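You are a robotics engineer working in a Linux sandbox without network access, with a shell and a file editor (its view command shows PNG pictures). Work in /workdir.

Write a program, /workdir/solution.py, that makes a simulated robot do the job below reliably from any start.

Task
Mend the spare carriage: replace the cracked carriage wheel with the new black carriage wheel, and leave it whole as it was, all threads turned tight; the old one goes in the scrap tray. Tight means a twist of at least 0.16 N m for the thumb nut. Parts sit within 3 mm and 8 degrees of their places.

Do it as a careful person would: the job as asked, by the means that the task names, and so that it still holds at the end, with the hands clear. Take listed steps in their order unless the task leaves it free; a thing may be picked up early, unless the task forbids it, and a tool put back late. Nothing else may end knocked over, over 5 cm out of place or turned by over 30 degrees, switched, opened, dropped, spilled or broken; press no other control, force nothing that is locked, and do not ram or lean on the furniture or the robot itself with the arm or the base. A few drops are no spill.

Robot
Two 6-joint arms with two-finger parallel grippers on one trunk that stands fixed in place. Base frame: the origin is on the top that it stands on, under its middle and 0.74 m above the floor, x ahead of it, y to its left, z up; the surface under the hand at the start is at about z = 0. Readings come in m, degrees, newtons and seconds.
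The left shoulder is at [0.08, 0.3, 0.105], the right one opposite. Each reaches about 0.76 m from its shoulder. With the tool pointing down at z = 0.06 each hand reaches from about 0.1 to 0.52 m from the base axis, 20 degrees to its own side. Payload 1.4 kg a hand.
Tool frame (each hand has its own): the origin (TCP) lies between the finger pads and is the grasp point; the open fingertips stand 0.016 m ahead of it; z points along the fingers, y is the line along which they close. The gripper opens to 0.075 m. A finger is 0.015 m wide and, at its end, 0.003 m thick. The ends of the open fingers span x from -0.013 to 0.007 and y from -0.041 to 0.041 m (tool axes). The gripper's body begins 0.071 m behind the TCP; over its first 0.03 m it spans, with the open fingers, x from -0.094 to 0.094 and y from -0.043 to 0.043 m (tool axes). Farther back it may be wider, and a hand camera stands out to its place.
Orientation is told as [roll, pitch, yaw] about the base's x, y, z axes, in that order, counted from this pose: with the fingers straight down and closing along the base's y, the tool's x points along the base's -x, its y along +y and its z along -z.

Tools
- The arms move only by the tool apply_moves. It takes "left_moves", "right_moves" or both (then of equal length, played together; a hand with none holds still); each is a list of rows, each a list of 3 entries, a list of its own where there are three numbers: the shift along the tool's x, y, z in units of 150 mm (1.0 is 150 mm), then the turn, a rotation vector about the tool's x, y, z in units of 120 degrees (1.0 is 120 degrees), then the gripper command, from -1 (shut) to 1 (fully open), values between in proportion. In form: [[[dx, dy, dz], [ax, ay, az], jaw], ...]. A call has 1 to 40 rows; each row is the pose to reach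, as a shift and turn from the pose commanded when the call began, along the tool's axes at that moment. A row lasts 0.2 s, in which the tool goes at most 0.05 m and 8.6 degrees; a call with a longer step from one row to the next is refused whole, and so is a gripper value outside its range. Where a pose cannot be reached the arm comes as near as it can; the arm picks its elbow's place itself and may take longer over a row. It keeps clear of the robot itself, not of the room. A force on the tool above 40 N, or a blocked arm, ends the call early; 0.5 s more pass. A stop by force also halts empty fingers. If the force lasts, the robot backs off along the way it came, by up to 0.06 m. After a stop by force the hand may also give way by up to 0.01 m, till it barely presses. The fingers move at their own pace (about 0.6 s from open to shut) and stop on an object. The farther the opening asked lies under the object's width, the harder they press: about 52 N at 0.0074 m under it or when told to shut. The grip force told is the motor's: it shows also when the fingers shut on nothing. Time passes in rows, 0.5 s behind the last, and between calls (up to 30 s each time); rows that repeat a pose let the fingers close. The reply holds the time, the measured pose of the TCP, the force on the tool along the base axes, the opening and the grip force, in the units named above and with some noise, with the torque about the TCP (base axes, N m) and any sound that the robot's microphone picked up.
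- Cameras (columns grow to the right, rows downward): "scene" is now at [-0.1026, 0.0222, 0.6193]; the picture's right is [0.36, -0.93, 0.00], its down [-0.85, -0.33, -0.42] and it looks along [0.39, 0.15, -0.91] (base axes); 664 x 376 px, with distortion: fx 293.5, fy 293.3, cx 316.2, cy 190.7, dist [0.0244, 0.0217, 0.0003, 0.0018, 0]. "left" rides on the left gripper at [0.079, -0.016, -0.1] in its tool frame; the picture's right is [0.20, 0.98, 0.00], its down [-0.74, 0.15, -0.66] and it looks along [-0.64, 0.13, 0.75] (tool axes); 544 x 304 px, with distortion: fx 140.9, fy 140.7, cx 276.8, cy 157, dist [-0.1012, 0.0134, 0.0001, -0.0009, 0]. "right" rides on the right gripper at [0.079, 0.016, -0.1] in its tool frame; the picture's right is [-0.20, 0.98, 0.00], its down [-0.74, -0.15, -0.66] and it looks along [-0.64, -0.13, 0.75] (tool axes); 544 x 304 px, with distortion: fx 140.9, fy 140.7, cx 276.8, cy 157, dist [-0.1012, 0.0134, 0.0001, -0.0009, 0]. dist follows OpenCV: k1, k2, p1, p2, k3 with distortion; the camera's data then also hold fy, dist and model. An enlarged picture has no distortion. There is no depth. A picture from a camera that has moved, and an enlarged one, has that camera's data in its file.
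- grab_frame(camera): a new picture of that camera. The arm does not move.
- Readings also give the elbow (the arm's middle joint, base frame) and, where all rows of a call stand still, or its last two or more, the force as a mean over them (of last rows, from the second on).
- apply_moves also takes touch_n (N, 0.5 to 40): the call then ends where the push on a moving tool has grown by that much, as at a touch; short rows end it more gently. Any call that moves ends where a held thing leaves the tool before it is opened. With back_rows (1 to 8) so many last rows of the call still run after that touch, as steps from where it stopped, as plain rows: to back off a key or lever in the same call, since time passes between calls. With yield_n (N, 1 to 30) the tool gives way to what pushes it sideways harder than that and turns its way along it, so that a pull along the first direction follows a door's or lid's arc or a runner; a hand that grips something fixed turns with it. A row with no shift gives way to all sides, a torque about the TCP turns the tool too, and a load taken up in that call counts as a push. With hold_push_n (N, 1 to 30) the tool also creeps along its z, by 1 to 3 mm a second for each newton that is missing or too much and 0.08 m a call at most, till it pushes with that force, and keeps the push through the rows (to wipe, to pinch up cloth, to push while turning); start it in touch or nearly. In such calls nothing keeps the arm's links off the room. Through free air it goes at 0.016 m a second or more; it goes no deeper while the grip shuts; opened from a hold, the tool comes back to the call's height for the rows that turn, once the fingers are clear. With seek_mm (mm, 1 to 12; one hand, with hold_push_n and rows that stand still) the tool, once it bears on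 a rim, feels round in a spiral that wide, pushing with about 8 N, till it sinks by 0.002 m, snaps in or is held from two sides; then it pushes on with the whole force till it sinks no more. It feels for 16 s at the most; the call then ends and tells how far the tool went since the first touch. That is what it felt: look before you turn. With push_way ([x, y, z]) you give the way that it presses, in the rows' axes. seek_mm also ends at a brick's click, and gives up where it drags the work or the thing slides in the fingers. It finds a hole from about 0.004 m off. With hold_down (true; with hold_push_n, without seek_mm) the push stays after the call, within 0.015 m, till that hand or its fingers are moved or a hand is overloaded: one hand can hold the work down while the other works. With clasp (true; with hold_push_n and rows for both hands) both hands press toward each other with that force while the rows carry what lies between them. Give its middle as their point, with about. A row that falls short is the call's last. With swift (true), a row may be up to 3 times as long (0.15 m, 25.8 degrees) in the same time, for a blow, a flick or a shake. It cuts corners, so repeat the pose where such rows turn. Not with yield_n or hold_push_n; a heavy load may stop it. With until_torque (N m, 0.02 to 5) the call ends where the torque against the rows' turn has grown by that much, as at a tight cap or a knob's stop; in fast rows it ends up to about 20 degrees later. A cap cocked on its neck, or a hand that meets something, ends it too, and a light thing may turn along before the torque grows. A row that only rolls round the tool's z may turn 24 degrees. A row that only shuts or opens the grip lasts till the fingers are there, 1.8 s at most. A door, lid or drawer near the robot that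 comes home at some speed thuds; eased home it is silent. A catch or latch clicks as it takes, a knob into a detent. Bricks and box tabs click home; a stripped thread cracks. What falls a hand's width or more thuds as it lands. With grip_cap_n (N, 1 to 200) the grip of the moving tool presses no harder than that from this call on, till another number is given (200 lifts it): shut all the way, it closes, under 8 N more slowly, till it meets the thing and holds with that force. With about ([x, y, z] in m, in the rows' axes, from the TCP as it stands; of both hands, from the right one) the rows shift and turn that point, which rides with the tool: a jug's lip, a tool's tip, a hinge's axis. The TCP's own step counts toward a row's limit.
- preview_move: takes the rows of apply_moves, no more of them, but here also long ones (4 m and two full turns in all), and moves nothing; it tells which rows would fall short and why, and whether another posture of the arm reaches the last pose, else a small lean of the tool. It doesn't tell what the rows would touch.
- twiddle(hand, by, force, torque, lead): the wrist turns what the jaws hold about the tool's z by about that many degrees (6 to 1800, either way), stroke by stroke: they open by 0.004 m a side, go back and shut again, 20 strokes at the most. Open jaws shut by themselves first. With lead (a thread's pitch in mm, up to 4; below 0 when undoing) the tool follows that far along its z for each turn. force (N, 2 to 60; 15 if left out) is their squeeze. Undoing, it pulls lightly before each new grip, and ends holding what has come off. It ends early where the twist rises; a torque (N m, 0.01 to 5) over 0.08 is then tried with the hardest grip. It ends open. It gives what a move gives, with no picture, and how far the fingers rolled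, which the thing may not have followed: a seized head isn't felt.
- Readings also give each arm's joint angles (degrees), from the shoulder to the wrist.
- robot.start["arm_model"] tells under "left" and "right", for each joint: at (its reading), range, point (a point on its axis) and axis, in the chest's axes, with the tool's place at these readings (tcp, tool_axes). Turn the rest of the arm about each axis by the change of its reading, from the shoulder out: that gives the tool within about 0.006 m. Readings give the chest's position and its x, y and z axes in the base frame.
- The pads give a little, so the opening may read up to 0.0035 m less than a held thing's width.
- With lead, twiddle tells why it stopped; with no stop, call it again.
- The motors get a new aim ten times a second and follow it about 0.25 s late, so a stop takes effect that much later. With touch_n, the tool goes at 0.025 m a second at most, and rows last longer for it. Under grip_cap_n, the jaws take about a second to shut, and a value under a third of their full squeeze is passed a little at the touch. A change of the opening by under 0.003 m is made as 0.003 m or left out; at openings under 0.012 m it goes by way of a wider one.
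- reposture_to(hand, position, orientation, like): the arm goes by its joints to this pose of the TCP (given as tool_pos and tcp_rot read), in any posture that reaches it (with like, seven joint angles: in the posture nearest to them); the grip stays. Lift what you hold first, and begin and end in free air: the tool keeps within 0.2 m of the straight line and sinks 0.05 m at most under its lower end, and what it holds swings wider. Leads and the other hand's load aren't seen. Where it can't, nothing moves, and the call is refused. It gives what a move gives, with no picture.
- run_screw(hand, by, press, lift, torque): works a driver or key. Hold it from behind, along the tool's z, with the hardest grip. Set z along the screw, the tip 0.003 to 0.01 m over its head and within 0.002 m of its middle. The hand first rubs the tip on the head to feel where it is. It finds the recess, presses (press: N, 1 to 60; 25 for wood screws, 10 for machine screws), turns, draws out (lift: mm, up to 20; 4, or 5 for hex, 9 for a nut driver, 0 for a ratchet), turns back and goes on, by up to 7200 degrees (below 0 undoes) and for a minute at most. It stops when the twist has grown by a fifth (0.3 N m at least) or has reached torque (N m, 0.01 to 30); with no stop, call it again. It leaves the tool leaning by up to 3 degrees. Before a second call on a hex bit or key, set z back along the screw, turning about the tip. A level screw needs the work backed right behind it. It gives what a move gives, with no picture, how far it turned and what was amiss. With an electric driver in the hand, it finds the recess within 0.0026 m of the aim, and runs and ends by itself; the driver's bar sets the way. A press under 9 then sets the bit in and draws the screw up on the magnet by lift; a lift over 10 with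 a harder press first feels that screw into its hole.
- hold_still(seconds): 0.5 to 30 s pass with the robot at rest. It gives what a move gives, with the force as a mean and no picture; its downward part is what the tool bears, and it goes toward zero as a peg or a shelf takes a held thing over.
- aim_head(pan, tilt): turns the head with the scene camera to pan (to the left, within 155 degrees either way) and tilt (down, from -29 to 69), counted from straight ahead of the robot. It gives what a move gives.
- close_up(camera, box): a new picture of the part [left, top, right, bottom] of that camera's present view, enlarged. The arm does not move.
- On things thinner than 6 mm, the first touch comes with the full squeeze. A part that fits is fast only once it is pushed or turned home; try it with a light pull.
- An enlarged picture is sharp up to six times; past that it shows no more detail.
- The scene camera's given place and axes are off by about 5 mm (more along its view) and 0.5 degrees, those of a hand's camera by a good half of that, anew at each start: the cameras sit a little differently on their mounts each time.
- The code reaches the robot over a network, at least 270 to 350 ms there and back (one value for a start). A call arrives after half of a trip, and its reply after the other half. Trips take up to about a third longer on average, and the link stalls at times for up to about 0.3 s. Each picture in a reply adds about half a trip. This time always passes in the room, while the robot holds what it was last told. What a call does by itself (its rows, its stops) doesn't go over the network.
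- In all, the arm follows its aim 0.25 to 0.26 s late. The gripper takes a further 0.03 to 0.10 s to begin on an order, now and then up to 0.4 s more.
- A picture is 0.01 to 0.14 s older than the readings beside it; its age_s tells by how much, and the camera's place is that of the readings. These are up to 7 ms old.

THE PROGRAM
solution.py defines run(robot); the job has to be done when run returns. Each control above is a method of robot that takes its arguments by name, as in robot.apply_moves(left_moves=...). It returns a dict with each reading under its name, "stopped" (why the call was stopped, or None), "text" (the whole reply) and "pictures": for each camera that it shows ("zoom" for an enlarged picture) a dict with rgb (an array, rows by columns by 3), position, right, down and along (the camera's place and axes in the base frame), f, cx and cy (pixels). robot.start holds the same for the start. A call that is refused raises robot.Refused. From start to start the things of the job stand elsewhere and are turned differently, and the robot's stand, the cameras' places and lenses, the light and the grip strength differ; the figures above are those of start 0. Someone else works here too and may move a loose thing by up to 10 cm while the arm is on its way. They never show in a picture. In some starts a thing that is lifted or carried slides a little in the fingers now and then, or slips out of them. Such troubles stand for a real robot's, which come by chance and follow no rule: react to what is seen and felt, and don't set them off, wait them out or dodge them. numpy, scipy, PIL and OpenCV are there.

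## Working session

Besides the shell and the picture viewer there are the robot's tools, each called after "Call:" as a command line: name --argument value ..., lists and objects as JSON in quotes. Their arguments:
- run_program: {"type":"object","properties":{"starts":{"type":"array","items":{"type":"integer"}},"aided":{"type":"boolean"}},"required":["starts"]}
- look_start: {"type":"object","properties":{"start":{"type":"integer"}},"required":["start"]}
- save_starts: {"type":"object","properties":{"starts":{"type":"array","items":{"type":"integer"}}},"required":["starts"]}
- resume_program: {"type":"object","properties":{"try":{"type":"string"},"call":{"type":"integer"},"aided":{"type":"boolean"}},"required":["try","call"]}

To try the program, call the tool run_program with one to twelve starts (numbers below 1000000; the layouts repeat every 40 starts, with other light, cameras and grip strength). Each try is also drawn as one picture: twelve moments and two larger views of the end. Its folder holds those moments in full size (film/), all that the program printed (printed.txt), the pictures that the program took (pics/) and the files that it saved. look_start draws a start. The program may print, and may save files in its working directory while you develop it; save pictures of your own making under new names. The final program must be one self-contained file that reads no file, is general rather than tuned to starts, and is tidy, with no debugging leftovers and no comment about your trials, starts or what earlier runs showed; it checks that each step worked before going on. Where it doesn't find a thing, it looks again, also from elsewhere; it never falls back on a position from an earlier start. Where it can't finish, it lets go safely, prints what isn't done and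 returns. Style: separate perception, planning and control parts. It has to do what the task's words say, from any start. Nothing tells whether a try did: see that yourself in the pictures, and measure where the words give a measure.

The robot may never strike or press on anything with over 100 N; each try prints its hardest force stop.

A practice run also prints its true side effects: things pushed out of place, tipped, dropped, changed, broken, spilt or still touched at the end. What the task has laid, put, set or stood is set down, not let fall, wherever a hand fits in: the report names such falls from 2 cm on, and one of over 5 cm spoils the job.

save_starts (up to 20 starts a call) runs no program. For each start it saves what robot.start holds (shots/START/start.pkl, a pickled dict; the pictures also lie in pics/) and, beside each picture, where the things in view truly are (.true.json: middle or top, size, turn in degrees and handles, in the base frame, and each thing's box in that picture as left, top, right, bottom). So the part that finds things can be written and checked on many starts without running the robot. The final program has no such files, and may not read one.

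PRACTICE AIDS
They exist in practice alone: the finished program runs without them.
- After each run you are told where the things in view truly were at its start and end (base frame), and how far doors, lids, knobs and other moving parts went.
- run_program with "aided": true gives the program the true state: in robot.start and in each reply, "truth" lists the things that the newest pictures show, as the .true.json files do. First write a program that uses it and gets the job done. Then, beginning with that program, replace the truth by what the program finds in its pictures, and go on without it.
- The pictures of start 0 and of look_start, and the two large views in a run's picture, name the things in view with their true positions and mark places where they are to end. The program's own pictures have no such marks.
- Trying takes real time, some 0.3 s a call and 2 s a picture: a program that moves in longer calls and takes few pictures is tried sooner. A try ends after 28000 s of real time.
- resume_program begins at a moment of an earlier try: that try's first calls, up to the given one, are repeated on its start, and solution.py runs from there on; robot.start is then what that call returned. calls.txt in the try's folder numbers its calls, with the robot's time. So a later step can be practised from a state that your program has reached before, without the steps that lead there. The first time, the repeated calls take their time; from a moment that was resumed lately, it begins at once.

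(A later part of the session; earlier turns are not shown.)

```bash
cd /workdir; cat src/h_worker.py
```

```text
# ======================================================================
# Control: handling the parts
# ======================================================================

class Worker:
    """What one arm can do at the bench. 'part' is what it holds, 'hold' that part's pose in the tool's frame."""

    SNUG_TWIST, TIGHT_TWIST = 0.2, 0.33
    CAREFUL, BRISK = 7.5, 16.0
    NUDGES = [(0.0, 0.0)] * 5 + [(radius * np.cos(angle), radius * np.sin(angle)) for radius in (1.2 * MM, 2.4 * MM)
                                 for angle in np.radians([0, 180, 60, 240, 120, 300])]

    def __init__(self, bench, arm, other):
        self.bench, self.arm, self.other, self.eye = bench, arm, other, Eye(bench, arm)
        self.part, self.hold = None, None

    def planner(self, part=None):
        return Planner(self.bench, self.arm, self.other, part)

    @property
    def load(self):
        return placed(self.part.kind.model, self.arm.tool @ self.hold) if self.part else []

    # ---- moving about

    def rise(self, height, pace=5 * MM):
        self.arm.glide(raised(self.arm.tool, height), pace)

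    def get_clear(self):
        """Go straight up until the fingers and what they hold are free of the posts and the table."""
        tool = self.arm.tool
        points = moved(tool, finger_points(self.arm.opening)[:6])
        if self.part is not None:
            points = np.vstack([points, moved(tool @ self.hold, self.part.kind.hull)])
        missing = (OVER_POSTS if self.bench.over_nest(points) else TRAY_RIM + 10 * MM) - points[:, 2].min()
        if missing > 8 * MM:
            self.rise(missing, 5 * MM if self.part is None else 3 * MM)

    def travel(self, tool, opening=None):
        arm = self.arm
        self.get_clear()
        load = moved(self.hold, self.part.kind.hull[::3]) if self.part else ()
        postures = self.planner(self.part).route(tool, arm.opening if opening is None else opening, load)
        arm.move(arm.lead(postures), opening)

    def rest(self):
        if np.abs(self.arm.joints - self.arm.rest).max() > 5.0:
            self.travel(self.arm.tool_at(self.arm.rest), None if self.part else Arm.FULL_OPENING)

    def recover(self):
        """Note if the held part is gone, open an empty hand, and get clear."""
        arm, part = self.arm, self.part
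        if part is not None:
            arm.send([], Arm.SHUT)
            if self.has_lost(part):
                self.part, part.place, part.pose = None, "lost", arm.tool @ self.hold
        if self.part is None and arm.jaw == -1.0:
            arm.move([], max(arm.opening + 0.015, 0.04))
        self.get_clear()

    # ---- looking

    def missing(self, part, what):
        """Note a part as lost; gives the trouble to raise."""
        part.pose, part.place = self.bench.pose_of(part), "lost"
        return Trouble(f"the {part.kind.name} {what}")

    def look_at(self, part, near):
        """Measure where a part stands relative to the hand; from near, one that lies astray may be hidden."""
        if part.place == "carriage":
            self.eye.carriage(unsure=part if part.kind is NUT_KIND else None)
        elif not (self.eye.follow(part) or near if part.place == "astray" else self.eye.locate(part, self.load, near)):
            raise self.missing(part, "is not where it was")

    def lift_of(self, part):
        lift = self.eye.lift_of(part)
        if lift is None:
            raise self.missing(part, "is not seen on its post")
        return lift

    def look_for(self, part, spot, reach, vantage):
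        """Look for a lost part on its post and round a spot."""
        self.travel(vantage, Arm.FULL_OPENING)
        if not (self.bench.over_nest([spot], 0.02) and self.eye.sees_on_post(part)):
            pose = self.eye.seek(part.kind, spot, reach)
            if pose is not None:
                self.bench.note_found(part, pose)

    # ---- taking and putting

    def close_in(self, part, grip, like):
        """Bring the open fingers round a part; a round one is thought of as turned like a pose."""
        def goal(height=0.0):
            return raised(self.bench.pose_of(part, like) @ grip, height)

        arm, on_post = self.arm, part.place == "carriage"
        height = rise_for(self.bench.pose_of(part), on_post)
        part.tried.append(goal())
        if on_post and not self.eye.knows_carriage:
            self.travel(goal(height + 0.03), part.kind.opening)
            self.look_at(part, False)
        self.travel(goal(height), part.kind.opening)
        self.look_at(part, False)
        arm.glide(goal(0.6 * height))
        for _ in range(5):
            self.look_at(part, True)
            arm.settle(goal())
            if gap(arm.tool, goal())[0] < 2 * MM:
                return
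        if gap(arm.tool, goal())[0] > (4 * MM if on_post else 6 * MM):
            raise self.missing(part, "does not come between the fingers")

    def has_lost(self, part):
        """Whether the shut fingers are too near each other to hold a part; they may have shut on a post."""
        return self.arm.opening < part.kind.width - 5 * MM

    def grips(self, kind):
        return -4.5 * MM < self.arm.opening - kind.width < 2 * MM

    def check_hold(self):
        """Measure how the part lies in the fingers."""
        if self.has_lost(self.part):
            raise Trouble(f"the {self.part.kind.name} has left the fingers")
        self.hold = self.eye.hold_on(self.part.kind, self.hold)

    def pull_free(self, part):
        """Pull lightly on a gripped part on the carriage; False if the carriage comes along with it."""
        arm = self.arm
        start, read, level = arm.tool, arm.read[2, 3], self.eye.height_over_carriage(part)
        for height in np.arange(5.0, 18.0, 3.0) * MM:
            arm.glide(raised(start, height), 1.5 * MM)
            risen = arm.read[2, 3] - read
            if risen > 2.5 * MM:
                if self.eye.height_over_carriage(part) - level > max(1.8 * MM, 0.5 * risen):
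                    return True
                if risen > 3.5 * MM:
                    break
        arm.glide(raised(start, -2 * MM), 1.5 * MM)
        return False

    def lift_off(self, part, like):
        """Lift a gripped part clear; False if it is still fast on the carriage."""
        arm, on_post, pose = self.arm, part.place == "carriage", self.bench.pose_of(part, like)
        hold = self.eye.hold_on(part.kind, inverse(arm.tool) @ pose)
        if (on_post or self.eye.carriage_under(pose)) and not self.pull_free(part):
            return False
        self.part, self.hold, part.place, part.tried = part, hold, "hand", []
        arm.glide(raised(pose, rise_for(pose, on_post)) @ inverse(hold), 3 * MM if on_post else 5 * MM)
        return True

    def take(self, part, transfer):
        """Grip a part and lift it clear."""
        self.close_in(part, transfer.grip, transfer.start)
        self.arm.move([], Arm.SHUT)
        if not self.grips(part.kind):
            raise self.missing(part, "is not gripped")
        if not self.lift_off(part, transfer.start):
            raise self.missing(part, "does not come free of the carriage")

    def release(self, place):
        """Ease the press and open the fingers."""
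        part, arm = self.part, self.arm
        arm.glide(arm.tool)
        pose = arm.tool @ self.hold
        arm.move([], part.kind.opening)
        self.part, part.place = None, place
        return pose

    def let_go(self):
        """Lower the held part where it is until it rests on something, and leave it there."""
        arm = self.arm
        height = moved(arm.tool @ self.hold, self.part.kind.hull)[:, 2].min()
        arm.send(arm.lead(arm.line(raised(arm.tool, -height), 3 * MM)), touch_n=10.0)
        self.release("lost")
        self.rise(0.03)

    def place_in_tray(self, end):
        """Measure the tray from above it, and choose afresh where the held part goes."""
        self.look_at(self.bench.tray, False)
        planner = self.planner(self.part)
        way = planner.delivery(inverse(self.hold), *planner.places_in_tray([heading(end) - planner.outward(end)]), False)
        if way is None:
            raise Trouble("the tray is out of reach with this grip")
        self.arm.glide(raised(way.end, 0.04) @ inverse(self.hold))
        return way.end

    def set_down(self, end, place):
        """Stand the held part on the table or in the tray; one that is left tipped has to be looked for."""
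        part, arm = self.part, self.arm
        self.travel(raised(end, 0.045) @ inverse(self.hold))
        self.check_hold()
        if place == "tray":
            end = self.place_in_tray(end)
        aim = end @ inverse(self.hold)
        slack = 8 * MM + 12 * MM * np.linalg.norm(aim[:2, 2])
        arm.glide(raised(aim, 0.03))
        arm.settle(raised(aim, 10 * MM), 8)
        for depth in np.array([3.0, 7.0, 12.0]) * MM:
            before = arm.tool[2, 3]
            arm.glide(raised(aim, -depth), 2 * MM)
            above = arm.tool[2, 3] - aim[2, 3]
            if above < 1.5 * MM or (above < slack and before - arm.tool[2, 3] < 1.5 * MM):
                break
        if above > slack:
            self.bench.shunned += placed(part.kind.model, end)
            raise Trouble(f"something is in the way of the {part.kind.name}")
        pose = self.release(place)
        middle = moved(pose, part.kind.height / 2 * UP)
        part.pose = upright((*middle[:2], TRAY_FLOOR if place == "tray" else 0.0), heading(pose))
        self.rise(0.02)
        if tilt(end) > 20.0 or part.kind is not part.kind.flat or not self.eye.locate(part, near=True):
            part.place = "lost"

    def fit_on(self, end):
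        """Thread the held part onto its post and slide it down; a nut stops where the thread begins."""
        part, arm = self.part, self.arm
        end, bias = inverse(self.bench.carriage) @ end, np.zeros(3)
        floor = POST_SHOULDER if part.kind is NUT_KIND else end[2, 3]

        def aim(z, nudge=(0.0, 0.0)):
            pose = upright((*(end[:2, 3] + bias[:2] + nudge), z), heading(end) + bias[2])
            return self.bench.carriage @ pose @ inverse(self.hold)

        def measure():
            self.eye.carriage(self.load)
            self.check_hold()
            return inverse(self.bench.carriage) @ arm.tool @ self.hold

        self.travel(aim(OVER_POSTS + (0.0 if self.eye.knows_carriage else 0.03)))
        measure()
        arm.settle(aim(POST_TOP + 6 * MM))
        level = measure()[2, 3]
        for nudge in self.NUDGES:
            arm.press(aim(min(level, POST_TOP) - 8 * MM, nudge), aim(min(level, POST_TOP) + 3 * MM, nudge))
            pose = measure()
            level = pose[2, 3]
            if floor + 2 * MM < level < POST_SHOULDER - 2.5 * MM:
                arm.glide(aim(floor + 2 * MM), 2.5 * MM)
                arm.press(aim(floor - 4 * MM), aim(floor + 2 * MM), 10)
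                pose = measure()
                level = pose[2, 3]
            miss = np.r_[end[:2, 3] + nudge - pose[:2, 3], 0.0 if part.kind.round else wrapped(heading(end) - heading(pose))]
            if level < floor + 2 * MM and np.linalg.norm(end[:2, 3] - pose[:2, 3]) < 3 * MM:
                break
            bias += 0.4 * miss
        else:
            raise Trouble(f"the {part.kind.name} does not go onto its post")
        self.release("carriage")
        part.lift = floor - end[2, 3]
        self.rise(rise_for(self.bench.pose_of(part), True))
        if abs(self.lift_of(part) - part.lift) > 3 * MM:
            raise self.missing(part, "is not down in its place")

    # ---- turning the thumb nuts

    def arc(self, nut, strokes, start, end, pace, climb=0.0, press=0.0):
        """Commands that take the hand round a nut from one heading to another, up by 'climb' and bearing down by 'press'."""
        shares = np.linspace(0.0, 1.0, int(abs(end - start) / 5.0) + 2)[1:]
        foot = self.bench.pose_of(nut)[:3, 3] - press * UP
        tools = [upright(foot + share * climb * UP, start + share * (end - start)) @ strokes.grip for share in shares]
        return self.arm.lead(self.arm.paced(self.arm.postures_for(tools), pace))

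    def turn(self, nut, strokes, start, end, pace, **options):
        """Grip the nut and turn it, following its thread. False if the twist ended that early."""
        arm = self.arm
        climb = np.clip(nut.lift + PITCH * (end - start) / 360.0, 0.0, NUT_TRAVEL) - nut.lift
        press = (4 * MM if end < start else 1.5 * MM) * (nut.lift > NUT_TRAVEL - 1.2 * PITCH)
        commands = self.arc(nut, strokes, start, end, pace, climb, press)
        whole = arm.send(commands, Arm.SHUT, swift=pace > Arm.ROW_TURN, **options)
        if not self.grips(NUT_KIND):
            raise self.missing(nut, "is not gripped")
        if not (whole or options):
            raise Trouble(arm.stopped or "a pose is out of reach")
        nut.lift += climb if whole else 0.0
        return whole

    def swing_back(self, nut, strokes, end):
        """Open the fingers and take them round the nut to a heading."""
        arm = self.arm
        start = strokes.middle + wrapped(heading(arm.tool @ inverse(strokes.grip)) - strokes.middle)
        commands = self.arc(nut, strokes, start, end, 1.2 * self.BRISK)
        arm.move(commands + commands[-1:], NUT_KIND.opening, swift=True)
        goal = upright(self.bench.pose_of(nut)[:3, 3], end) @ strokes.grip
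        if np.linalg.norm((arm.tool - goal)[:3, 3] * (1, 1, 1.3)) > 5 * MM:
            arm.settle(goal, 8)

    def review(self, nut, bias):
        """Set the count of a nut's turns right by how high the nut is seen; 'bias' is that measure's error."""
        seen = self.lift_of(nut) - bias
        trust = 0.5 if abs(seen - nut.lift) < PITCH else 1.0
        nut.lift = float(np.clip(nut.lift + trust * (seen - nut.lift), 0.0, NUT_TRAVEL))

    def unscrew(self, nut, strokes):
        """Turn a nut off its thread and lift it away; the fingers never let go of it once it may be loose."""
        self.close_in(nut, strokes.grip, spin("z", strokes.low))
        span, bias = strokes.high - strokes.low, self.lift_of(nut) if nut.tight else 0.5 * MM
        for count in range(1, int(14 * 360 / span)):
            to_go = 360 * (NUT_TRAVEL - nut.lift) / PITCH
            last = to_go < 0.6 * span
            if last:
                self.turn(nut, strokes, strokes.low, strokes.high, self.CAREFUL, until_torque=self.SNUG_TWIST)
                if self.lift_off(nut, self.arm.tool @ inverse(strokes.grip)):
                    return
            else:
                end = strokes.low + min(span, to_go - 0.45 * span)
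                self.turn(nut, strokes, strokes.low, end, self.CAREFUL if nut.tight else self.BRISK)
            nut.tight = False
            self.swing_back(nut, strokes, strokes.low)
            if count % 4 == 0 or last or span < to_go < 2 * span:
                self.review(nut, bias)
        raise Trouble("the thumb nut does not come loose")

    def tighten(self, nut, strokes, friction):
        """Turn on in small steps until the twist, less the joints' own friction, is ample."""
        arm, yaw = self.arm, strokes.high
        arm.move([], Arm.SHUT)
        while yaw > strokes.low + 4.0 and self.grips(NUT_KIND):
            step = 4.0 if yaw == strokes.high or arm.twist - friction < 0.5 * self.TIGHT_TWIST else 2.0
            commands = self.arc(nut, strokes, yaw, yaw - step, 2.0)
            arm.move(commands + commands[-1:] * 2)
            yaw -= step
            if arm.twist - friction >= self.TIGHT_TWIST:
                return self.grips(NUT_KIND)
        return False

    def screw_down(self, nut, strokes):
        """Turn a nut down its thread and tight; one that binds high up is backed off first."""
        self.close_in(nut, strokes.grip, spin("z", strokes.high))
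        span, frictions, binds = strokes.high - strokes.low, [], 0
        for count in range(1, int(16 * 360 / span)):
            brisk = count > 1 and not binds and nut.lift > 2 * PITCH
            free = self.turn(nut, strokes, strokes.high, strokes.low, self.BRISK if brisk else self.CAREFUL,
                             until_torque=self.SNUG_TWIST)
            frictions, binds = frictions + [self.arm.twist] * free, 0 if free else binds + 1
            if binds > 2 and nut.lift > 2 * PITCH:
                self.swing_back(nut, strokes, strokes.low)
                self.turn(nut, strokes, strokes.low, strokes.high, self.CAREFUL)
            self.swing_back(nut, strokes, strokes.high)
            if count % 3 == 0 or binds:
                self.review(nut, 0.4 * MM)
            if binds and nut.lift <= 2 * PITCH:
                nut.tight = self.tighten(nut, strokes, max(np.median(frictions or [0.1]), 0.0))
                if nut.tight:
                    self.arm.move([], NUT_KIND.opening)
                    nut.lift, self.arm.in_step = 0.0, False
                    return
                self.swing_back(nut, strokes, strokes.high)
        raise Trouble("the thumb nut does not get tight")
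```

```bash
cd /workdir; cat src/i_job.py
```

```text
# ======================================================================
# The job
# ======================================================================

class Job:
    """Takes the carriage apart, swaps the wheel and builds it up again."""

    MOST_TROUBLES, MOST_ALIKE = 10, 4
    PANS, TILTS = (0, 30, -30), (58, 68, 44)
    YAWS_AND_SLANTS = ((0, 10), (60, 10), (-60, 20), (0, -10), (60, 20), (-60, 10), (0, 20))

    def __init__(self, robot):
        self.robot, self.bench = robot, Bench()
        left, right = Arm(robot, "left"), Arm(robot, "right")
        self.workers = [Worker(self.bench, left, right), Worker(self.bench, right, left)]
        self.overviews, self.reserved, self.ways_to_look = [], [], itertools.cycle(self.YAWS_AND_SLANTS)

    def nearest_first(self, pose):
        return sorted(self.workers, key=lambda worker: np.linalg.norm(pose[:2, 3] - worker.arm.chain.foot))

    def engage(self, worker):
        for other in self.workers:
            if other is not worker:
                other.rest()
        worker.arm.calibrate()
        return worker

    # ---- looking round

    def overview(self, pan, tilt):
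        self.robot.aim_head(pan=pan, tilt=tilt)
        picture = Picture(self.robot.grab_frame(camera="scene")["pictures"]["scene"])
        body = [entry for worker in self.workers for entry in worker.arm.chain.body(worker.arm.joints)]
        self.overviews = self.overviews[-5:] + [Overview(picture, picture.pose, body)]
        return self.overviews[-1]

    def viewpoints(self):
        """Overviews with the arms raised, then with the head lower and higher, then with each arm swung aside."""
        for tilt, pan in itertools.product(self.TILTS, self.PANS):
            for worker in self.workers:
                worker.rest()
            yield self.overview(pan, tilt)
        for worker in self.workers:
            side = np.sign(worker.arm.chain.foot[1])
            self.engage(worker).travel(worker.arm.tool_at(worker.arm.chain.aloft(-70.0 * side)))
            yield self.overview(45 * side, self.TILTS[0])
            worker.rest()

    def spot_things(self, view, parts):
        """Look for the carriage and for lost parts in the newest overview; True once all are found."""
        bench = self.bench
        if bench.carriage is None:
            found = view.find(self.robot, CARRIAGE_KIND, [])
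            if found is None:
                return False
            bench.set_carriage(found[1], palest_post(found[0]))
        for part in parts:
            if part.place == "lost":
                found = view.find(self.robot, part.kind, bench.things(), part.pose)
                if found is not None:
                    part.place, part.pose = "table", found[1]
        return all(part.place != "lost" for part in parts)

    def map_room(self):
        self.bench.room = Room(self.overviews, self.bench.things())

    def survey(self):
        """Find the carriage, the tray and the new wheel, map the room round them, and keep a place for the top plate."""
        bench = self.bench
        wanted = [bench.tray, bench.new_wheel]
        for pan in self.PANS:
            self.spot_things(self.overview(pan, self.TILTS[0]), wanted)
        self.map_room()
        for worker in self.workers:
            worker.arm.calibrate()
        for count, view in enumerate(self.viewpoints(), 1):
            if self.spot_things(view, wanted) and count >= len(self.PANS):
                break
        else:
            raise Trouble("the carriage, the scrap tray or the new wheel is not found")
        self.map_room()
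        self.workers = self.nearest_first(bench.carriage)
        transfer = self.plan_transfer(bench.top_plate, "table", self.workers[0], self.workers[0])
        self.reserved = [] if transfer is None else placed(TOP_PLATE, transfer.end)

    def leads(self, part):
        """Spots where a lost part may lie, each with how far from it, the likeliest first."""
        bench, last, hints = self.bench, part.pose[:3, 3], []
        yield last, 0.06
        for count, view in enumerate(self.viewpoints(), 1):
            found = view.find(self.robot, part.kind, bench.things(), part.pose)
            if found is not None:
                yield found[1][:3, 3], 0.03
            for spot in view.spots(part.kind, bench.things(), 2):
                hints += [spot] * all(np.linalg.norm(spot - hint) > 0.03 for hint in hints)
            if count == len(self.PANS):
                wide = [(bench.carriage[:3, 3], 0.1), (bench.tray.pose[:3, 3], 0.06), (last, 0.1)]
                yield from sorted(wide + [(hint, 0.035) for hint in hints], key=lambda lead: np.linalg.norm(lead[0] - last))

    def look_closely(self, part, spot, reach):
        """Look for a lost part round a spot with the nearest hand that gets there, each time from another side."""
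        way = next(self.ways_to_look)
        for worker in self.nearest_first(shift(*spot)):
            vantage = worker.planner(part).vantage(spot, *way)
            if vantage is not None:
                try:
                    return self.engage(worker).look_for(part, spot, reach, vantage)
                except Trouble as trouble:
                    self.note(trouble)

    def search(self, part):
        """Find a lost thing again: the tray from afar, a part from close by, as it may lie anyhow."""
        if part.place != "lost":
            return
        part.kind = part.kind.flat
        if part is self.bench.tray:
            if any(self.spot_things(view, [part]) for view in self.viewpoints()):
                return
        else:
            for spot, reach in self.leads(part):
                self.look_closely(part, spot, reach)
                if part.place != "lost":
                    return
        raise Trouble(f"the {part.kind.name} is not found")

    # ---- choosing an arm and a way

    def plan_transfer(self, part, place, worker, taker):
        bench, planner = self.bench, worker.planner(part)
        if place == "carriage":
            ends = planner.ways_to_hold(bench.carriage @ part.seat)
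            costs = np.zeros(len(ends))
        elif place == "tray":
            ends, costs = planner.places_in_tray()
        else:
            ends, costs = planner.places_on_table(taker.arm, bench.shunned + (self.reserved if part.kind.round else []))
        if not ends:
            return None
        if worker.part is part:
            return planner.delivery(inverse(worker.hold), ends, costs, place == "carriage")
        return planner.transfer(planner.ways_to_hold(bench.pose_of(part)), ends, costs, place == "carriage")

    def next_move(self, part, goal):
        """The worker, the transfer and the place for a part's next move toward a goal.

        It goes to the table first if it lies astray, is to be gripped afresh, or has to pass to the other arm.
        One that stands on its edge with no room at its rim is taken by its faces.
        """
        taker = self.nearest_first(self.bench.tray.pose if goal == "tray" else self.bench.carriage)[0]
        for place in ["table"] if part.place in ("astray", "hand") else [goal, "table"]:
            plans = []
            for worker in [worker for worker in self.workers if worker.part is part] or self.workers:
                transfer = self.plan_transfer(part, place, worker, taker)
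                if transfer is not None:
                    plans.append((transfer.cost + 3.0 * len(plans), worker, transfer, place))
                    if transfer.cost < 3.0:
                        break
            if plans:
                return min(plans, key=lambda plan: plan[0])[1:]
        if part.place == "astray":
            if part.kind.round and 40.0 < tilt(part.pose) < 140.0:
                part.regard_on_edge()
                return self.next_move(part, goal)
            part.place = "lost"
        raise Trouble(f"no arm can bring the {part.kind.name} to the {goal}")

    def turner(self, nut):
        """A worker that can turn a nut, and its strokes."""
        for worker in self.workers:
            strokes = worker.planner(nut).strokes()
            if strokes is not None:
                return self.engage(worker), strokes
        raise Trouble("no arm can turn the thumb nut")

    # ---- steps; each can be taken up again from wherever it broke off

    def bring(self, part, goal):
        """Move a part to its seat on the carriage, into the tray, or to a free place on the table."""
        for _ in range(5):
            self.search(self.bench.tray)
            self.search(part)
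            if part.place == goal:
                return
            worker, transfer, place = self.next_move(part, goal)
            if worker.part is not part:
                self.engage(worker).take(part, transfer)
            if place == "carriage":
                worker.fit_on(transfer.end)
            else:
                worker.set_down(transfer.end, place)
        raise Trouble(f"the {part.kind.name} does not get to the {goal}")

    def remove(self, part):
        self.search(part)
        if part.kind is NUT_KIND and part.place == "carriage":
            worker, strokes = self.turner(part)
            worker.unscrew(part, strokes)
        self.bring(part, "table")

    def scrap(self, part):
        self.bring(part, "tray")

    def install(self, part):
        self.bring(part, "carriage")
        if part.kind is NUT_KIND:
            worker, strokes = self.turner(part)
            worker.screw_down(part, strokes)

    def withdraw(self):
        """Put down whatever is still held, and take the hands clear."""
        for worker in self.workers:
            worker.recover()
            if worker.part is not None:
                self.persist(self.bring, worker.part, "table")
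            if worker.part is not None:
                worker.let_go()
            worker.rest()

    def steps(self):
        bench = self.bench
        stack = [bench.spacer, bench.top_plate]
        return ([(self.remove, part) for part in bench.nuts + stack[::-1]] + [(self.scrap, bench.cracked_wheel)]
                + [(self.install, part) for part in [bench.new_wheel] + stack + bench.nuts])

    def carry_out(self, step, part):
        """Do a step; False if the job cannot go on.

        It goes on without the cracked wheel, and without a nut that may lie under the top plate until that is off.
        """
        nuts = self.bench.nuts
        if not self.persist(step, part):
            return part.place == "lost" and (step == self.scrap or (step == self.remove and part in nuts))
        return part is not self.bench.top_plate or step != self.remove or all(self.persist(step, nut) for nut in nuts)

    def persist(self, step, *arguments):
        """Do a step; after trouble, get the hands clear and take it up again. False if it cannot be done."""
        troubles = collections.Counter()
        while sum(troubles.values()) < self.MOST_TROUBLES and self.MOST_ALIKE not in troubles.values():
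            try:
                for worker in self.workers if troubles else ():
                    worker.recover()
                step(*arguments)
                return True
            except (Trouble, self.robot.Refused, ValueError) as trouble:
                troubles[str(trouble)] += 1
                self.note(trouble)
        return False

    def note(self, trouble):
        print("Trouble:", trouble)

    def is_nut_trapped(self):
        """Whether a nut was lost where it may lie under the top plate, so that this has to come off once more."""
        bench = self.bench
        return bench.top_plate.place == "carriage" and any(
            nut.place == "lost" and bench.over_nest([nut.pose[:3, 3]], 0.05) for nut in bench.nuts)

    def shortcomings(self):
        """What is not as it should be in the end."""
        bench = self.bench
        goals = [(bench.cracked_wheel, "tray")] + [(part, "carriage") for step, part in self.steps() if step == self.install]
        return ([f"bring the {part.kind.name} to the {goal}" for part, goal in goals if part.place != goal]
                + ["turn a thumb nut tight" for nut in bench.nuts if not nut.tight])

    def run(self):
        """Do the job; gives what is left undone."""
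        undone = ["mend the carriage"]
        if self.persist(self.survey):
            for _ in range(2):
                if all(self.carry_out(step, part) for step, part in self.steps()) or not self.is_nut_trapped():
                    break
            undone = self.shortcomings()
        return undone + ([] if self.persist(self.withdraw) else ["take the hands clear"])


def run(robot):
    undone = Job(robot).run()
    print("Not done: " + "; ".join(undone) if undone else "The carriage is mended.")
```

```bash
cd /workdir; cat src/e_kin.py src/g_arm.py
```

```text
# ======================================================================
# Planning: the arm's chain
# ======================================================================

class Chain:
    """Kinematics of one arm over its six moving joints, in the base frame; takes stacks of postures too."""

    ELBOW, LEAST_BEND = 2, 20.0

    def __init__(self, start, side):
        model = start["arm_model"][side]
        chest = frame(np.array(start["chest axes"], float).T, start["chest position"])
        self.moving = [i for i, (low, high) in enumerate(model["range"]) if high > low]
        self.rest = np.array(model["at"], float)[self.moving]
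        self.low, self.high = np.array(model["range"], float)[self.moving].T
        self.points = moved(chest, model["point"])[self.moving]
        self.axes = unit(np.array(model["axis"])[self.moving] @ chest[:3, :3].T)
        axes = Rotation.from_matrix(np.array(model["tool_axes"]).T).as_matrix()
        self.tool = chest @ frame(axes, model["tcp"])
        self.foot = self.points[0, :2]
        upper, lower = unit(np.diff(self.points[self.ELBOW - 1:self.ELBOW + 2], axis=0))
        self.straight = self.rest[self.ELBOW] - np.degrees(np.arccos(upper @ lower))
        self.low[self.ELBOW] = self.straight + self.LEAST_BEND

    def stretch(self, joints):
        """How near the arm is to its full stretch: 0 with the elbow well bent, 1 at the least bend allowed."""
        return np.maximum(0.0, 1.0 - (joints[..., self.ELBOW] - self.low[self.ELBOW]) / 35.0)

    def links(self, joints):
        """How each link has moved from the model's posture, and where its joint is."""
        turns = rotations(self.axes * np.radians(joints - self.rest)[..., None])
        links = np.zeros(turns.shape[:-2] + (4, 4))
        links[..., :3, :3], links[..., 3, 3] = turns, 1.0
        links[..., :3, 3] = self.points - (turns @ self.points[..., None])[..., 0]
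        for k in range(1, len(self.axes)):
            links[..., k, :, :] = links[..., k - 1, :, :] @ links[..., k, :, :]
        return links, (links[..., :3, :3] @ self.points[..., None])[..., 0] + links[..., :3, 3]

    def pose(self, joints):
        return self.links(joints)[0][..., -1, :, :] @ self.tool

    def pose_and_slopes(self, joints):
        """The tool's pose, and its shift (m) and turn (radians) for a degree of each joint."""
        links, points = self.links(joints)
        pose = links[..., -1, :, :] @ self.tool
        axes = (links[..., :3, :3] @ self.axes[..., None])[..., 0]
        slopes = np.concatenate([np.cross(axes, pose[..., None, :3, 3] - points), axes], -1)
        return pose, np.radians(np.swapaxes(slopes, -1, -2))

    def seed(self, target):
        """The model's posture, swung round toward a target."""
        joints = np.zeros(target.shape[:-2] + (1,)) + self.rest
        way = bearing(target[..., :2, 3] - self.foot) - bearing(self.tool[:2, 3] - self.foot)
        joints[..., 0] += wrapped(way) * np.sign(self.axes[0, 2])
        return joints

    def joints_for(self, target, seed=None, lever=0.1, margin=0.0):
        """The joints nearest to a pose, and how far that falls short (turns weighed by 'lever')."""
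        low, high, scale = self.low + margin, self.high - margin, np.r_[1, 1, 1, lever, lever, lever]
        joints = np.clip(self.seed(target) if seed is None else np.zeros(target.shape[:-2] + (1,)) + seed, low, high)

        def step_for(slopes, miss):
            across = np.swapaxes(slopes, -1, -2)
            return np.linalg.solve(across @ slopes + 1e-9 * np.eye(6), across @ miss[..., None])[..., 0]

        for _ in range(25):
            pose, slopes = self.pose_and_slopes(joints)
            miss, slopes = pose_error(target, pose) * scale, slopes * scale[:, None]
            step = step_for(slopes, miss)
            stuck = ((joints <= low) & (step < 0)) | ((joints >= high) & (step > 0))
            if stuck.any():
                step = step_for(slopes * ~stuck[..., None, :], miss)
            size = np.abs(step).max(-1, keepdims=True)
            if size.max() < 2e-3:
                break
            joints = np.clip(joints + step / np.maximum(1.0, size / 25.0), low, high)
        return joints, np.linalg.norm(miss, axis=-1)

    def aloft(self, swing):
        """A raised, drawn-in posture that leaves the table in view, swung round to a heading."""
        return self.joints_for(upright((*self.foot, 0.35), swing) @ shift(0.26) @ spin("y", -50) @ frame(FINGERS_DOWN))[0]

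    def bones(self, joints):
        """The ends of the arm's links, from the table to the back of the hand."""
        links, points = self.links(joints)
        back = (links[..., -1, :, :] @ self.tool @ shift(*BACK_OF_HAND))[..., None, :3, 3]
        return np.concatenate([points, back], -2)

    def body(self, joints):
        """A rough model of the whole arm."""
        ball = unit([p for p in itertools.product((-1, 0, 1), repeat=3) if any(p)])
        bones = self.bones(joints)
        balls = bones[:, None] + LINK_RADIUS * ball
        links = [Piece(np.vstack(ends)) for ends in zip(balls, balls[1:])] + [Piece(bones[2] + ELBOW_RADIUS * ball)]
        return model_of(*links) + placed(model_of(*HAND_BODY), self.pose(joints))


# ======================================================================
# Control: one arm
# ======================================================================

class Trouble(Exception):
    """A step did not work."""


class Drift:
    """Learns how far the tool truly lies from where it is read.

    A Gaussian process: offsets of the joints, the tool and the base, a part that
    varies smoothly with the posture, and a part that fades as the joints move on.
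    """

    JOINT_OFFSETS = np.array([1.0, 1.5, 1.5, 2.0, 2.0, 4.0])
    BY_POSTURE = np.diag(spread(1.2 * MM, 0.2) ** 2)
    FADING = np.diag(spread(0.6 * MM, 0.1) ** 2)
    POSTURE_SPAN = np.array([30.0, 25.0, 35.0, 35.0, 30.0, 80.0])
    MEMORY = 90

    def __init__(self, chain):
        self.chain, self.records, self.travel = chain, [], 0.0

    def causes(self, joints):
        """What each of the steady offsets does to the tool's pose."""
        pose, slopes = self.chain.pose_and_slopes(joints)
        tool = np.zeros_like(slopes)
        tool[..., :3, :3] = tool[..., 3:, 3:] = pose[..., :3, :3]
        base = np.zeros_like(slopes[..., :3]) + np.eye(6)[:, :3] * 6 * MM
        return np.concatenate([slopes * self.JOINT_OFFSETS, tool * spread(2 * MM, 0.7), base], -1)

    def nearness(self, joints):
        return np.exp(-0.5 * (((self.joints - joints[..., None, :]) / self.POSTURE_SPAN) ** 2).sum(-1))

    def freshness(self, travel):
        return np.exp(-np.abs(self.travels - np.asarray(travel)[..., None]) / 25.0)

    def add(self, joints, error, covariance):
        self.records = self.records[1 - self.MEMORY:] + [(joints, self.travel, error, covariance)]
        self.joints, self.travels, errors, covariances = (np.array(column) for column in zip(*self.records))
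        causes = np.vstack(self.causes(self.joints))
        matrix = (causes @ causes.T + np.kron(self.nearness(self.joints), self.BY_POSTURE)
                  + np.kron(self.freshness(self.travels), self.FADING)
                  + linalg.block_diag(*(covariances + np.diag(spread(0.1 * MM, 0.05) ** 2))))
        weights = np.linalg.solve(matrix, errors.ravel())
        self.offsets, self.weights = causes.T @ weights, weights.reshape(-1, 6)

    def error(self, joints):
        if not self.records:
            return np.zeros(np.shape(joints))
        return (self.causes(joints) @ self.offsets + self.nearness(joints) @ self.weights @ self.BY_POSTURE
                + self.freshness(self.travel) @ self.weights @ self.FADING)


class Arm:
    """Moves one arm in true poses, making up for its joints' friction and its readings' drift."""

    FULL_OPENING, SHUT = 0.075, 0.0
    ROW_SHIFT, ROW_TURN, CALL_ROWS = 0.046, 8.3, 40
    JOINT_PACES = np.array([0.35, 0.3, 0.4, 0.5, 0.8, 1.0])

    def __init__(self, robot, side):
        self.robot, self.side, self.chain = robot, side, Chain(robot.start, side)
        self.drift, self.joints = Drift(self.chain), self.chain.rest
        self.take_reading(robot.start)
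        self.aim, self.jaw, self.in_step = self.read, 1.0, False
        self.play, self.sag = np.zeros(6), np.zeros(6)
        self.wide = Picture(robot.start["pictures"][side])
        self.mount, self.calibrated = inverse(self.read) @ self.wide.pose, False
        self.rest = self.chain.aloft(bearing(self.read[:2, 3] - self.chain.foot))

    # ---- state

    def take_reading(self, reply):
        def value(name):
            return reply[self.side + "_" + name]

        self.stopped = reply.get("stopped")
        self.read = frame(Rotation.from_euler("xyz", value("tcp_rot"), degrees=True).as_matrix() @ FINGERS_DOWN,
                          value("tool_pos"))
        self.angles = [float(angle) for angle in value("joint angles")]
        joints = self.chain.joints_for(self.read, np.array(self.angles)[self.chain.moving])[0]
        self.drift.travel += np.abs(joints - self.joints).sum()
        self.joints, self.opening, self.twist = joints, value("opening"), value("torque")[2]

    @property
    def tool(self):
        """The true pose of the tool, as far as it is known."""
        return corrected(self.read, self.drift.error(self.joints))

    @property
    def camera(self):
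        return self.tool @ self.mount

    def tool_at(self, joints):
        return corrected(self.chain.pose(joints), self.drift.error(joints))

    def joints_for(self, tool, seed=None, **options):
        """The joint readings that bring the tool truly to a pose, and how far they fall short."""
        joints, short = self.chain.joints_for(tool, seed, **options)
        for _ in range(2 if self.drift.records else 0):
            joints, short = self.chain.joints_for(corrected(tool, -self.drift.error(joints)), joints, **options)
        return joints, short

    def postures_for(self, tools):
        """Postures for a series of poses, each reached from the one before."""
        postures = [self.joints]
        for first in range(0, len(tools), 4):
            postures += list(self.joints_for(np.array(tools[first:first + 4]), postures[-1])[0])
        return postures[1:]

    def lag(self, joints):
        """How far each joint trails its command; it grows with the weight that the joint bears."""
        reach = np.linalg.norm(self.chain.pose(joints)[:2, 3] - self.chain.foot)
        shoulder, elbow = (np.interp(reach, (0.2, 0.33, 0.43, 0.55), lags)
                           for lags in ((0.7, 0.97, 1.22, 1.6), (0.75, 0.8, 1.05, 1.1)))
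        return np.array([0.38, shoulder, elbow, 0.75, 0.6, 0.7])

    # ---- commands: lists of joint postures, one a row

    def lead(self, postures):
        """Commands that take the joints through postures, each ahead of its joint by the joint's lag."""
        commands, last, lag = [], self.joints, self.lag(postures[-1])
        for joints in postures:
            self.play = np.clip(self.play + 8.0 * (joints - last), -lag, lag)
            commands.append(joints + self.play)
            last = joints
        return commands

    def paced(self, postures, pace):
        """The way through postures in rows in which the wrist turns by 'pace' at most, the heavy joints by less."""
        way = np.array([self.joints, *postures])
        times = np.r_[0.0, np.cumsum((np.abs(np.diff(way, axis=0)) / (pace * self.JOINT_PACES)).max(1))]
        rows = np.linspace(0.0, times[-1], int(times[-1]) + 2)[1:]
        return np.array([np.interp(rows, times, angles) for angles in way.T]).T

    def tremor(self, end, rows, first=None):
        """Commands that shake off the joints' friction with a fading tremor at a posture, or on the way to it."""
        first = end if first is None else first
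        sizes = np.linspace(2.8, 0.7, rows) * (-1) ** np.arange(rows)
        sizes[0] /= 2
        shares = np.minimum(1.0, np.arange(1, rows + 1) / (0.6 * rows))
        swing, self.play = self.lag(end) * (1, 1, -1, -1, 1, 1), np.zeros(6)
        return [first + share * (end - first) + size * swing for share, size in zip(shares, sizes)] + [end]

    def send(self, commands, opening=None, **options):
        """Set the fingers, then play the commands. False if the robot stopped early."""
        if len(commands) and not self.in_step:
            if opening is not None:
                self.send([], opening)
            self.get_in_step()
        poses, last, pace = [], self.aim, 3 if options.get("swift") else 1
        if opening is not None:
            self.jaw = float(np.clip(2 * opening / self.FULL_OPENING - 1, -1, 1))
            poses.append(last)
        for pose in self.chain.pose(np.array(commands) + self.sag) if len(commands) else ():
            distance, angle = gap(last, pose)
            parts = int(max(distance / self.ROW_SHIFT, angle / self.ROW_TURN) / pace) + 1
            poses += [between(last, pose, k / parts) for k in range(1, parts + 1)]
            last = pose
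        for first in range(0, len(poses), self.CALL_ROWS):
            batch = poses[first:first + self.CALL_ROWS]
            twists = [to_twist(inverse(self.aim) @ pose).round(7) for pose in batch]
            moves = [[(twist[:3] / 0.15).tolist(), (np.degrees(twist[3:]) / 120).tolist(), self.jaw] for twist in twists]
            reply = self.robot.apply_moves(**{self.side + "_moves": moves}, **options)
            self.take_reading(reply)
            self.aim = batch[-1]
            if self.stopped or "out of reach" in reply["text"]:
                self.aim, self.play, self.in_step = self.read, np.zeros(6), False
                return not self.stopped and first + self.CALL_ROWS >= len(poses)
        return True

    def get_in_step(self):
        """Give the arm an absolute command where it stands, so that later relative ones are exact."""
        aim = self.read
        angles = Rotation.from_matrix(aim[:3, :3] @ FINGERS_DOWN).as_euler("xyz", degrees=True)
        try:
            self.take_reading(self.robot.reposture_to(hand=self.side, position=aim[:3, 3].tolist(),
                                                      orientation=angles.tolist(), like=self.angles))
        except self.robot.Refused:
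            return
        self.aim, self.in_step = aim, not self.stopped

    # ---- moves

    def move(self, commands, opening=None, **options):
        """A move that is meant to run to its end."""
        if not self.send(commands, opening, **options):
            raise Trouble(self.stopped or "a pose is out of reach")

    def line(self, tool, pace=6 * MM, start=None):
        """Postures along a straight line; 'pace' is the way of one row."""
        start = self.tool if start is None else start
        distance, angle = gap(start, tool)
        rows = int(max(distance / pace, angle / 6.0)) + 1
        return self.postures_for([between(start, tool, k / rows) for k in range(1, rows + 1)])

    def glide(self, tool, pace=6 * MM, start=None, opening=None):
        self.move(self.lead(self.line(tool, pace, start)), opening)

    def settle(self, tool, rows=12):
        """In free air, go to a pose and come to rest there; learns how the joints hang back."""
        postures = self.line(tool)
        self.move(self.lead(postures) + self.tremor(postures[-1], rows))
        miss = postures[-1] - self.joints
        if np.abs(miss).max() > 2.0:
            self.in_step = False
        else:
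            self.sag = np.clip(self.sag + 0.35 * np.clip(miss, -0.6, 0.6), -1.5, 1.5)

    def press(self, tool, start, rows=20):
        """Tremble on the way to a pose that may lie beyond what the hand touches."""
        first, end = self.postures_for([start, tool])
        self.move(self.tremor(end, rows, first))

    # ---- the hand camera

    def close_up(self, points, margin=10):
        """An enlarged picture round points given in the camera's frame."""
        points = points[points[:, 2] > 0.25 * np.linalg.norm(points, axis=1)]
        if not len(points):
            raise Trouble("the thing to look at is out of the hand camera's view")
        return close_up(self.robot, self.side, self.wide, points, margin)

    def calibrate(self):
        """Find how the camera sits on the hand from the fingertips' outlines."""
        if not self.calibrated:
            guess = inverse(self.mount)
            tips = np.array([(0.0, side * self.opening / 2, z) for side in (1, -1) for z in (-10 * MM, FINGERTIP)])
            fit = Fit(self.close_up(moved(guess, tips), 14), make_fingertips(self.opening), guess, spread(4 * MM, 0.3))
            if fit.solve(30, scales=(0.96, 1.0, 1.04)).share > 0.85:
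                self.mount, self.calibrated = inverse(fit.pose), True

    def learn_pose(self, fit, thing, doubt=np.zeros(6)):
        """Take in a fit of a thing whose pose is known up to a doubt: it tells where the tool truly is."""
        tool = thing @ inverse(fit.pose) @ inverse(self.mount)
        lever = moved(inverse(thing), tool[:3, 3])
        spreading = np.kron(np.eye(2), thing[:3, :3]) @ np.block(
            [[np.eye(3), np.cross(np.eye(3), lever).T], [np.zeros((3, 3)), np.eye(3)]])
        covariance = 2.0 * fit.covariance + np.diag(doubt ** 2)
        self.drift.add(self.joints, pose_error(tool, self.read), spreading @ covariance @ spreading.T)
```

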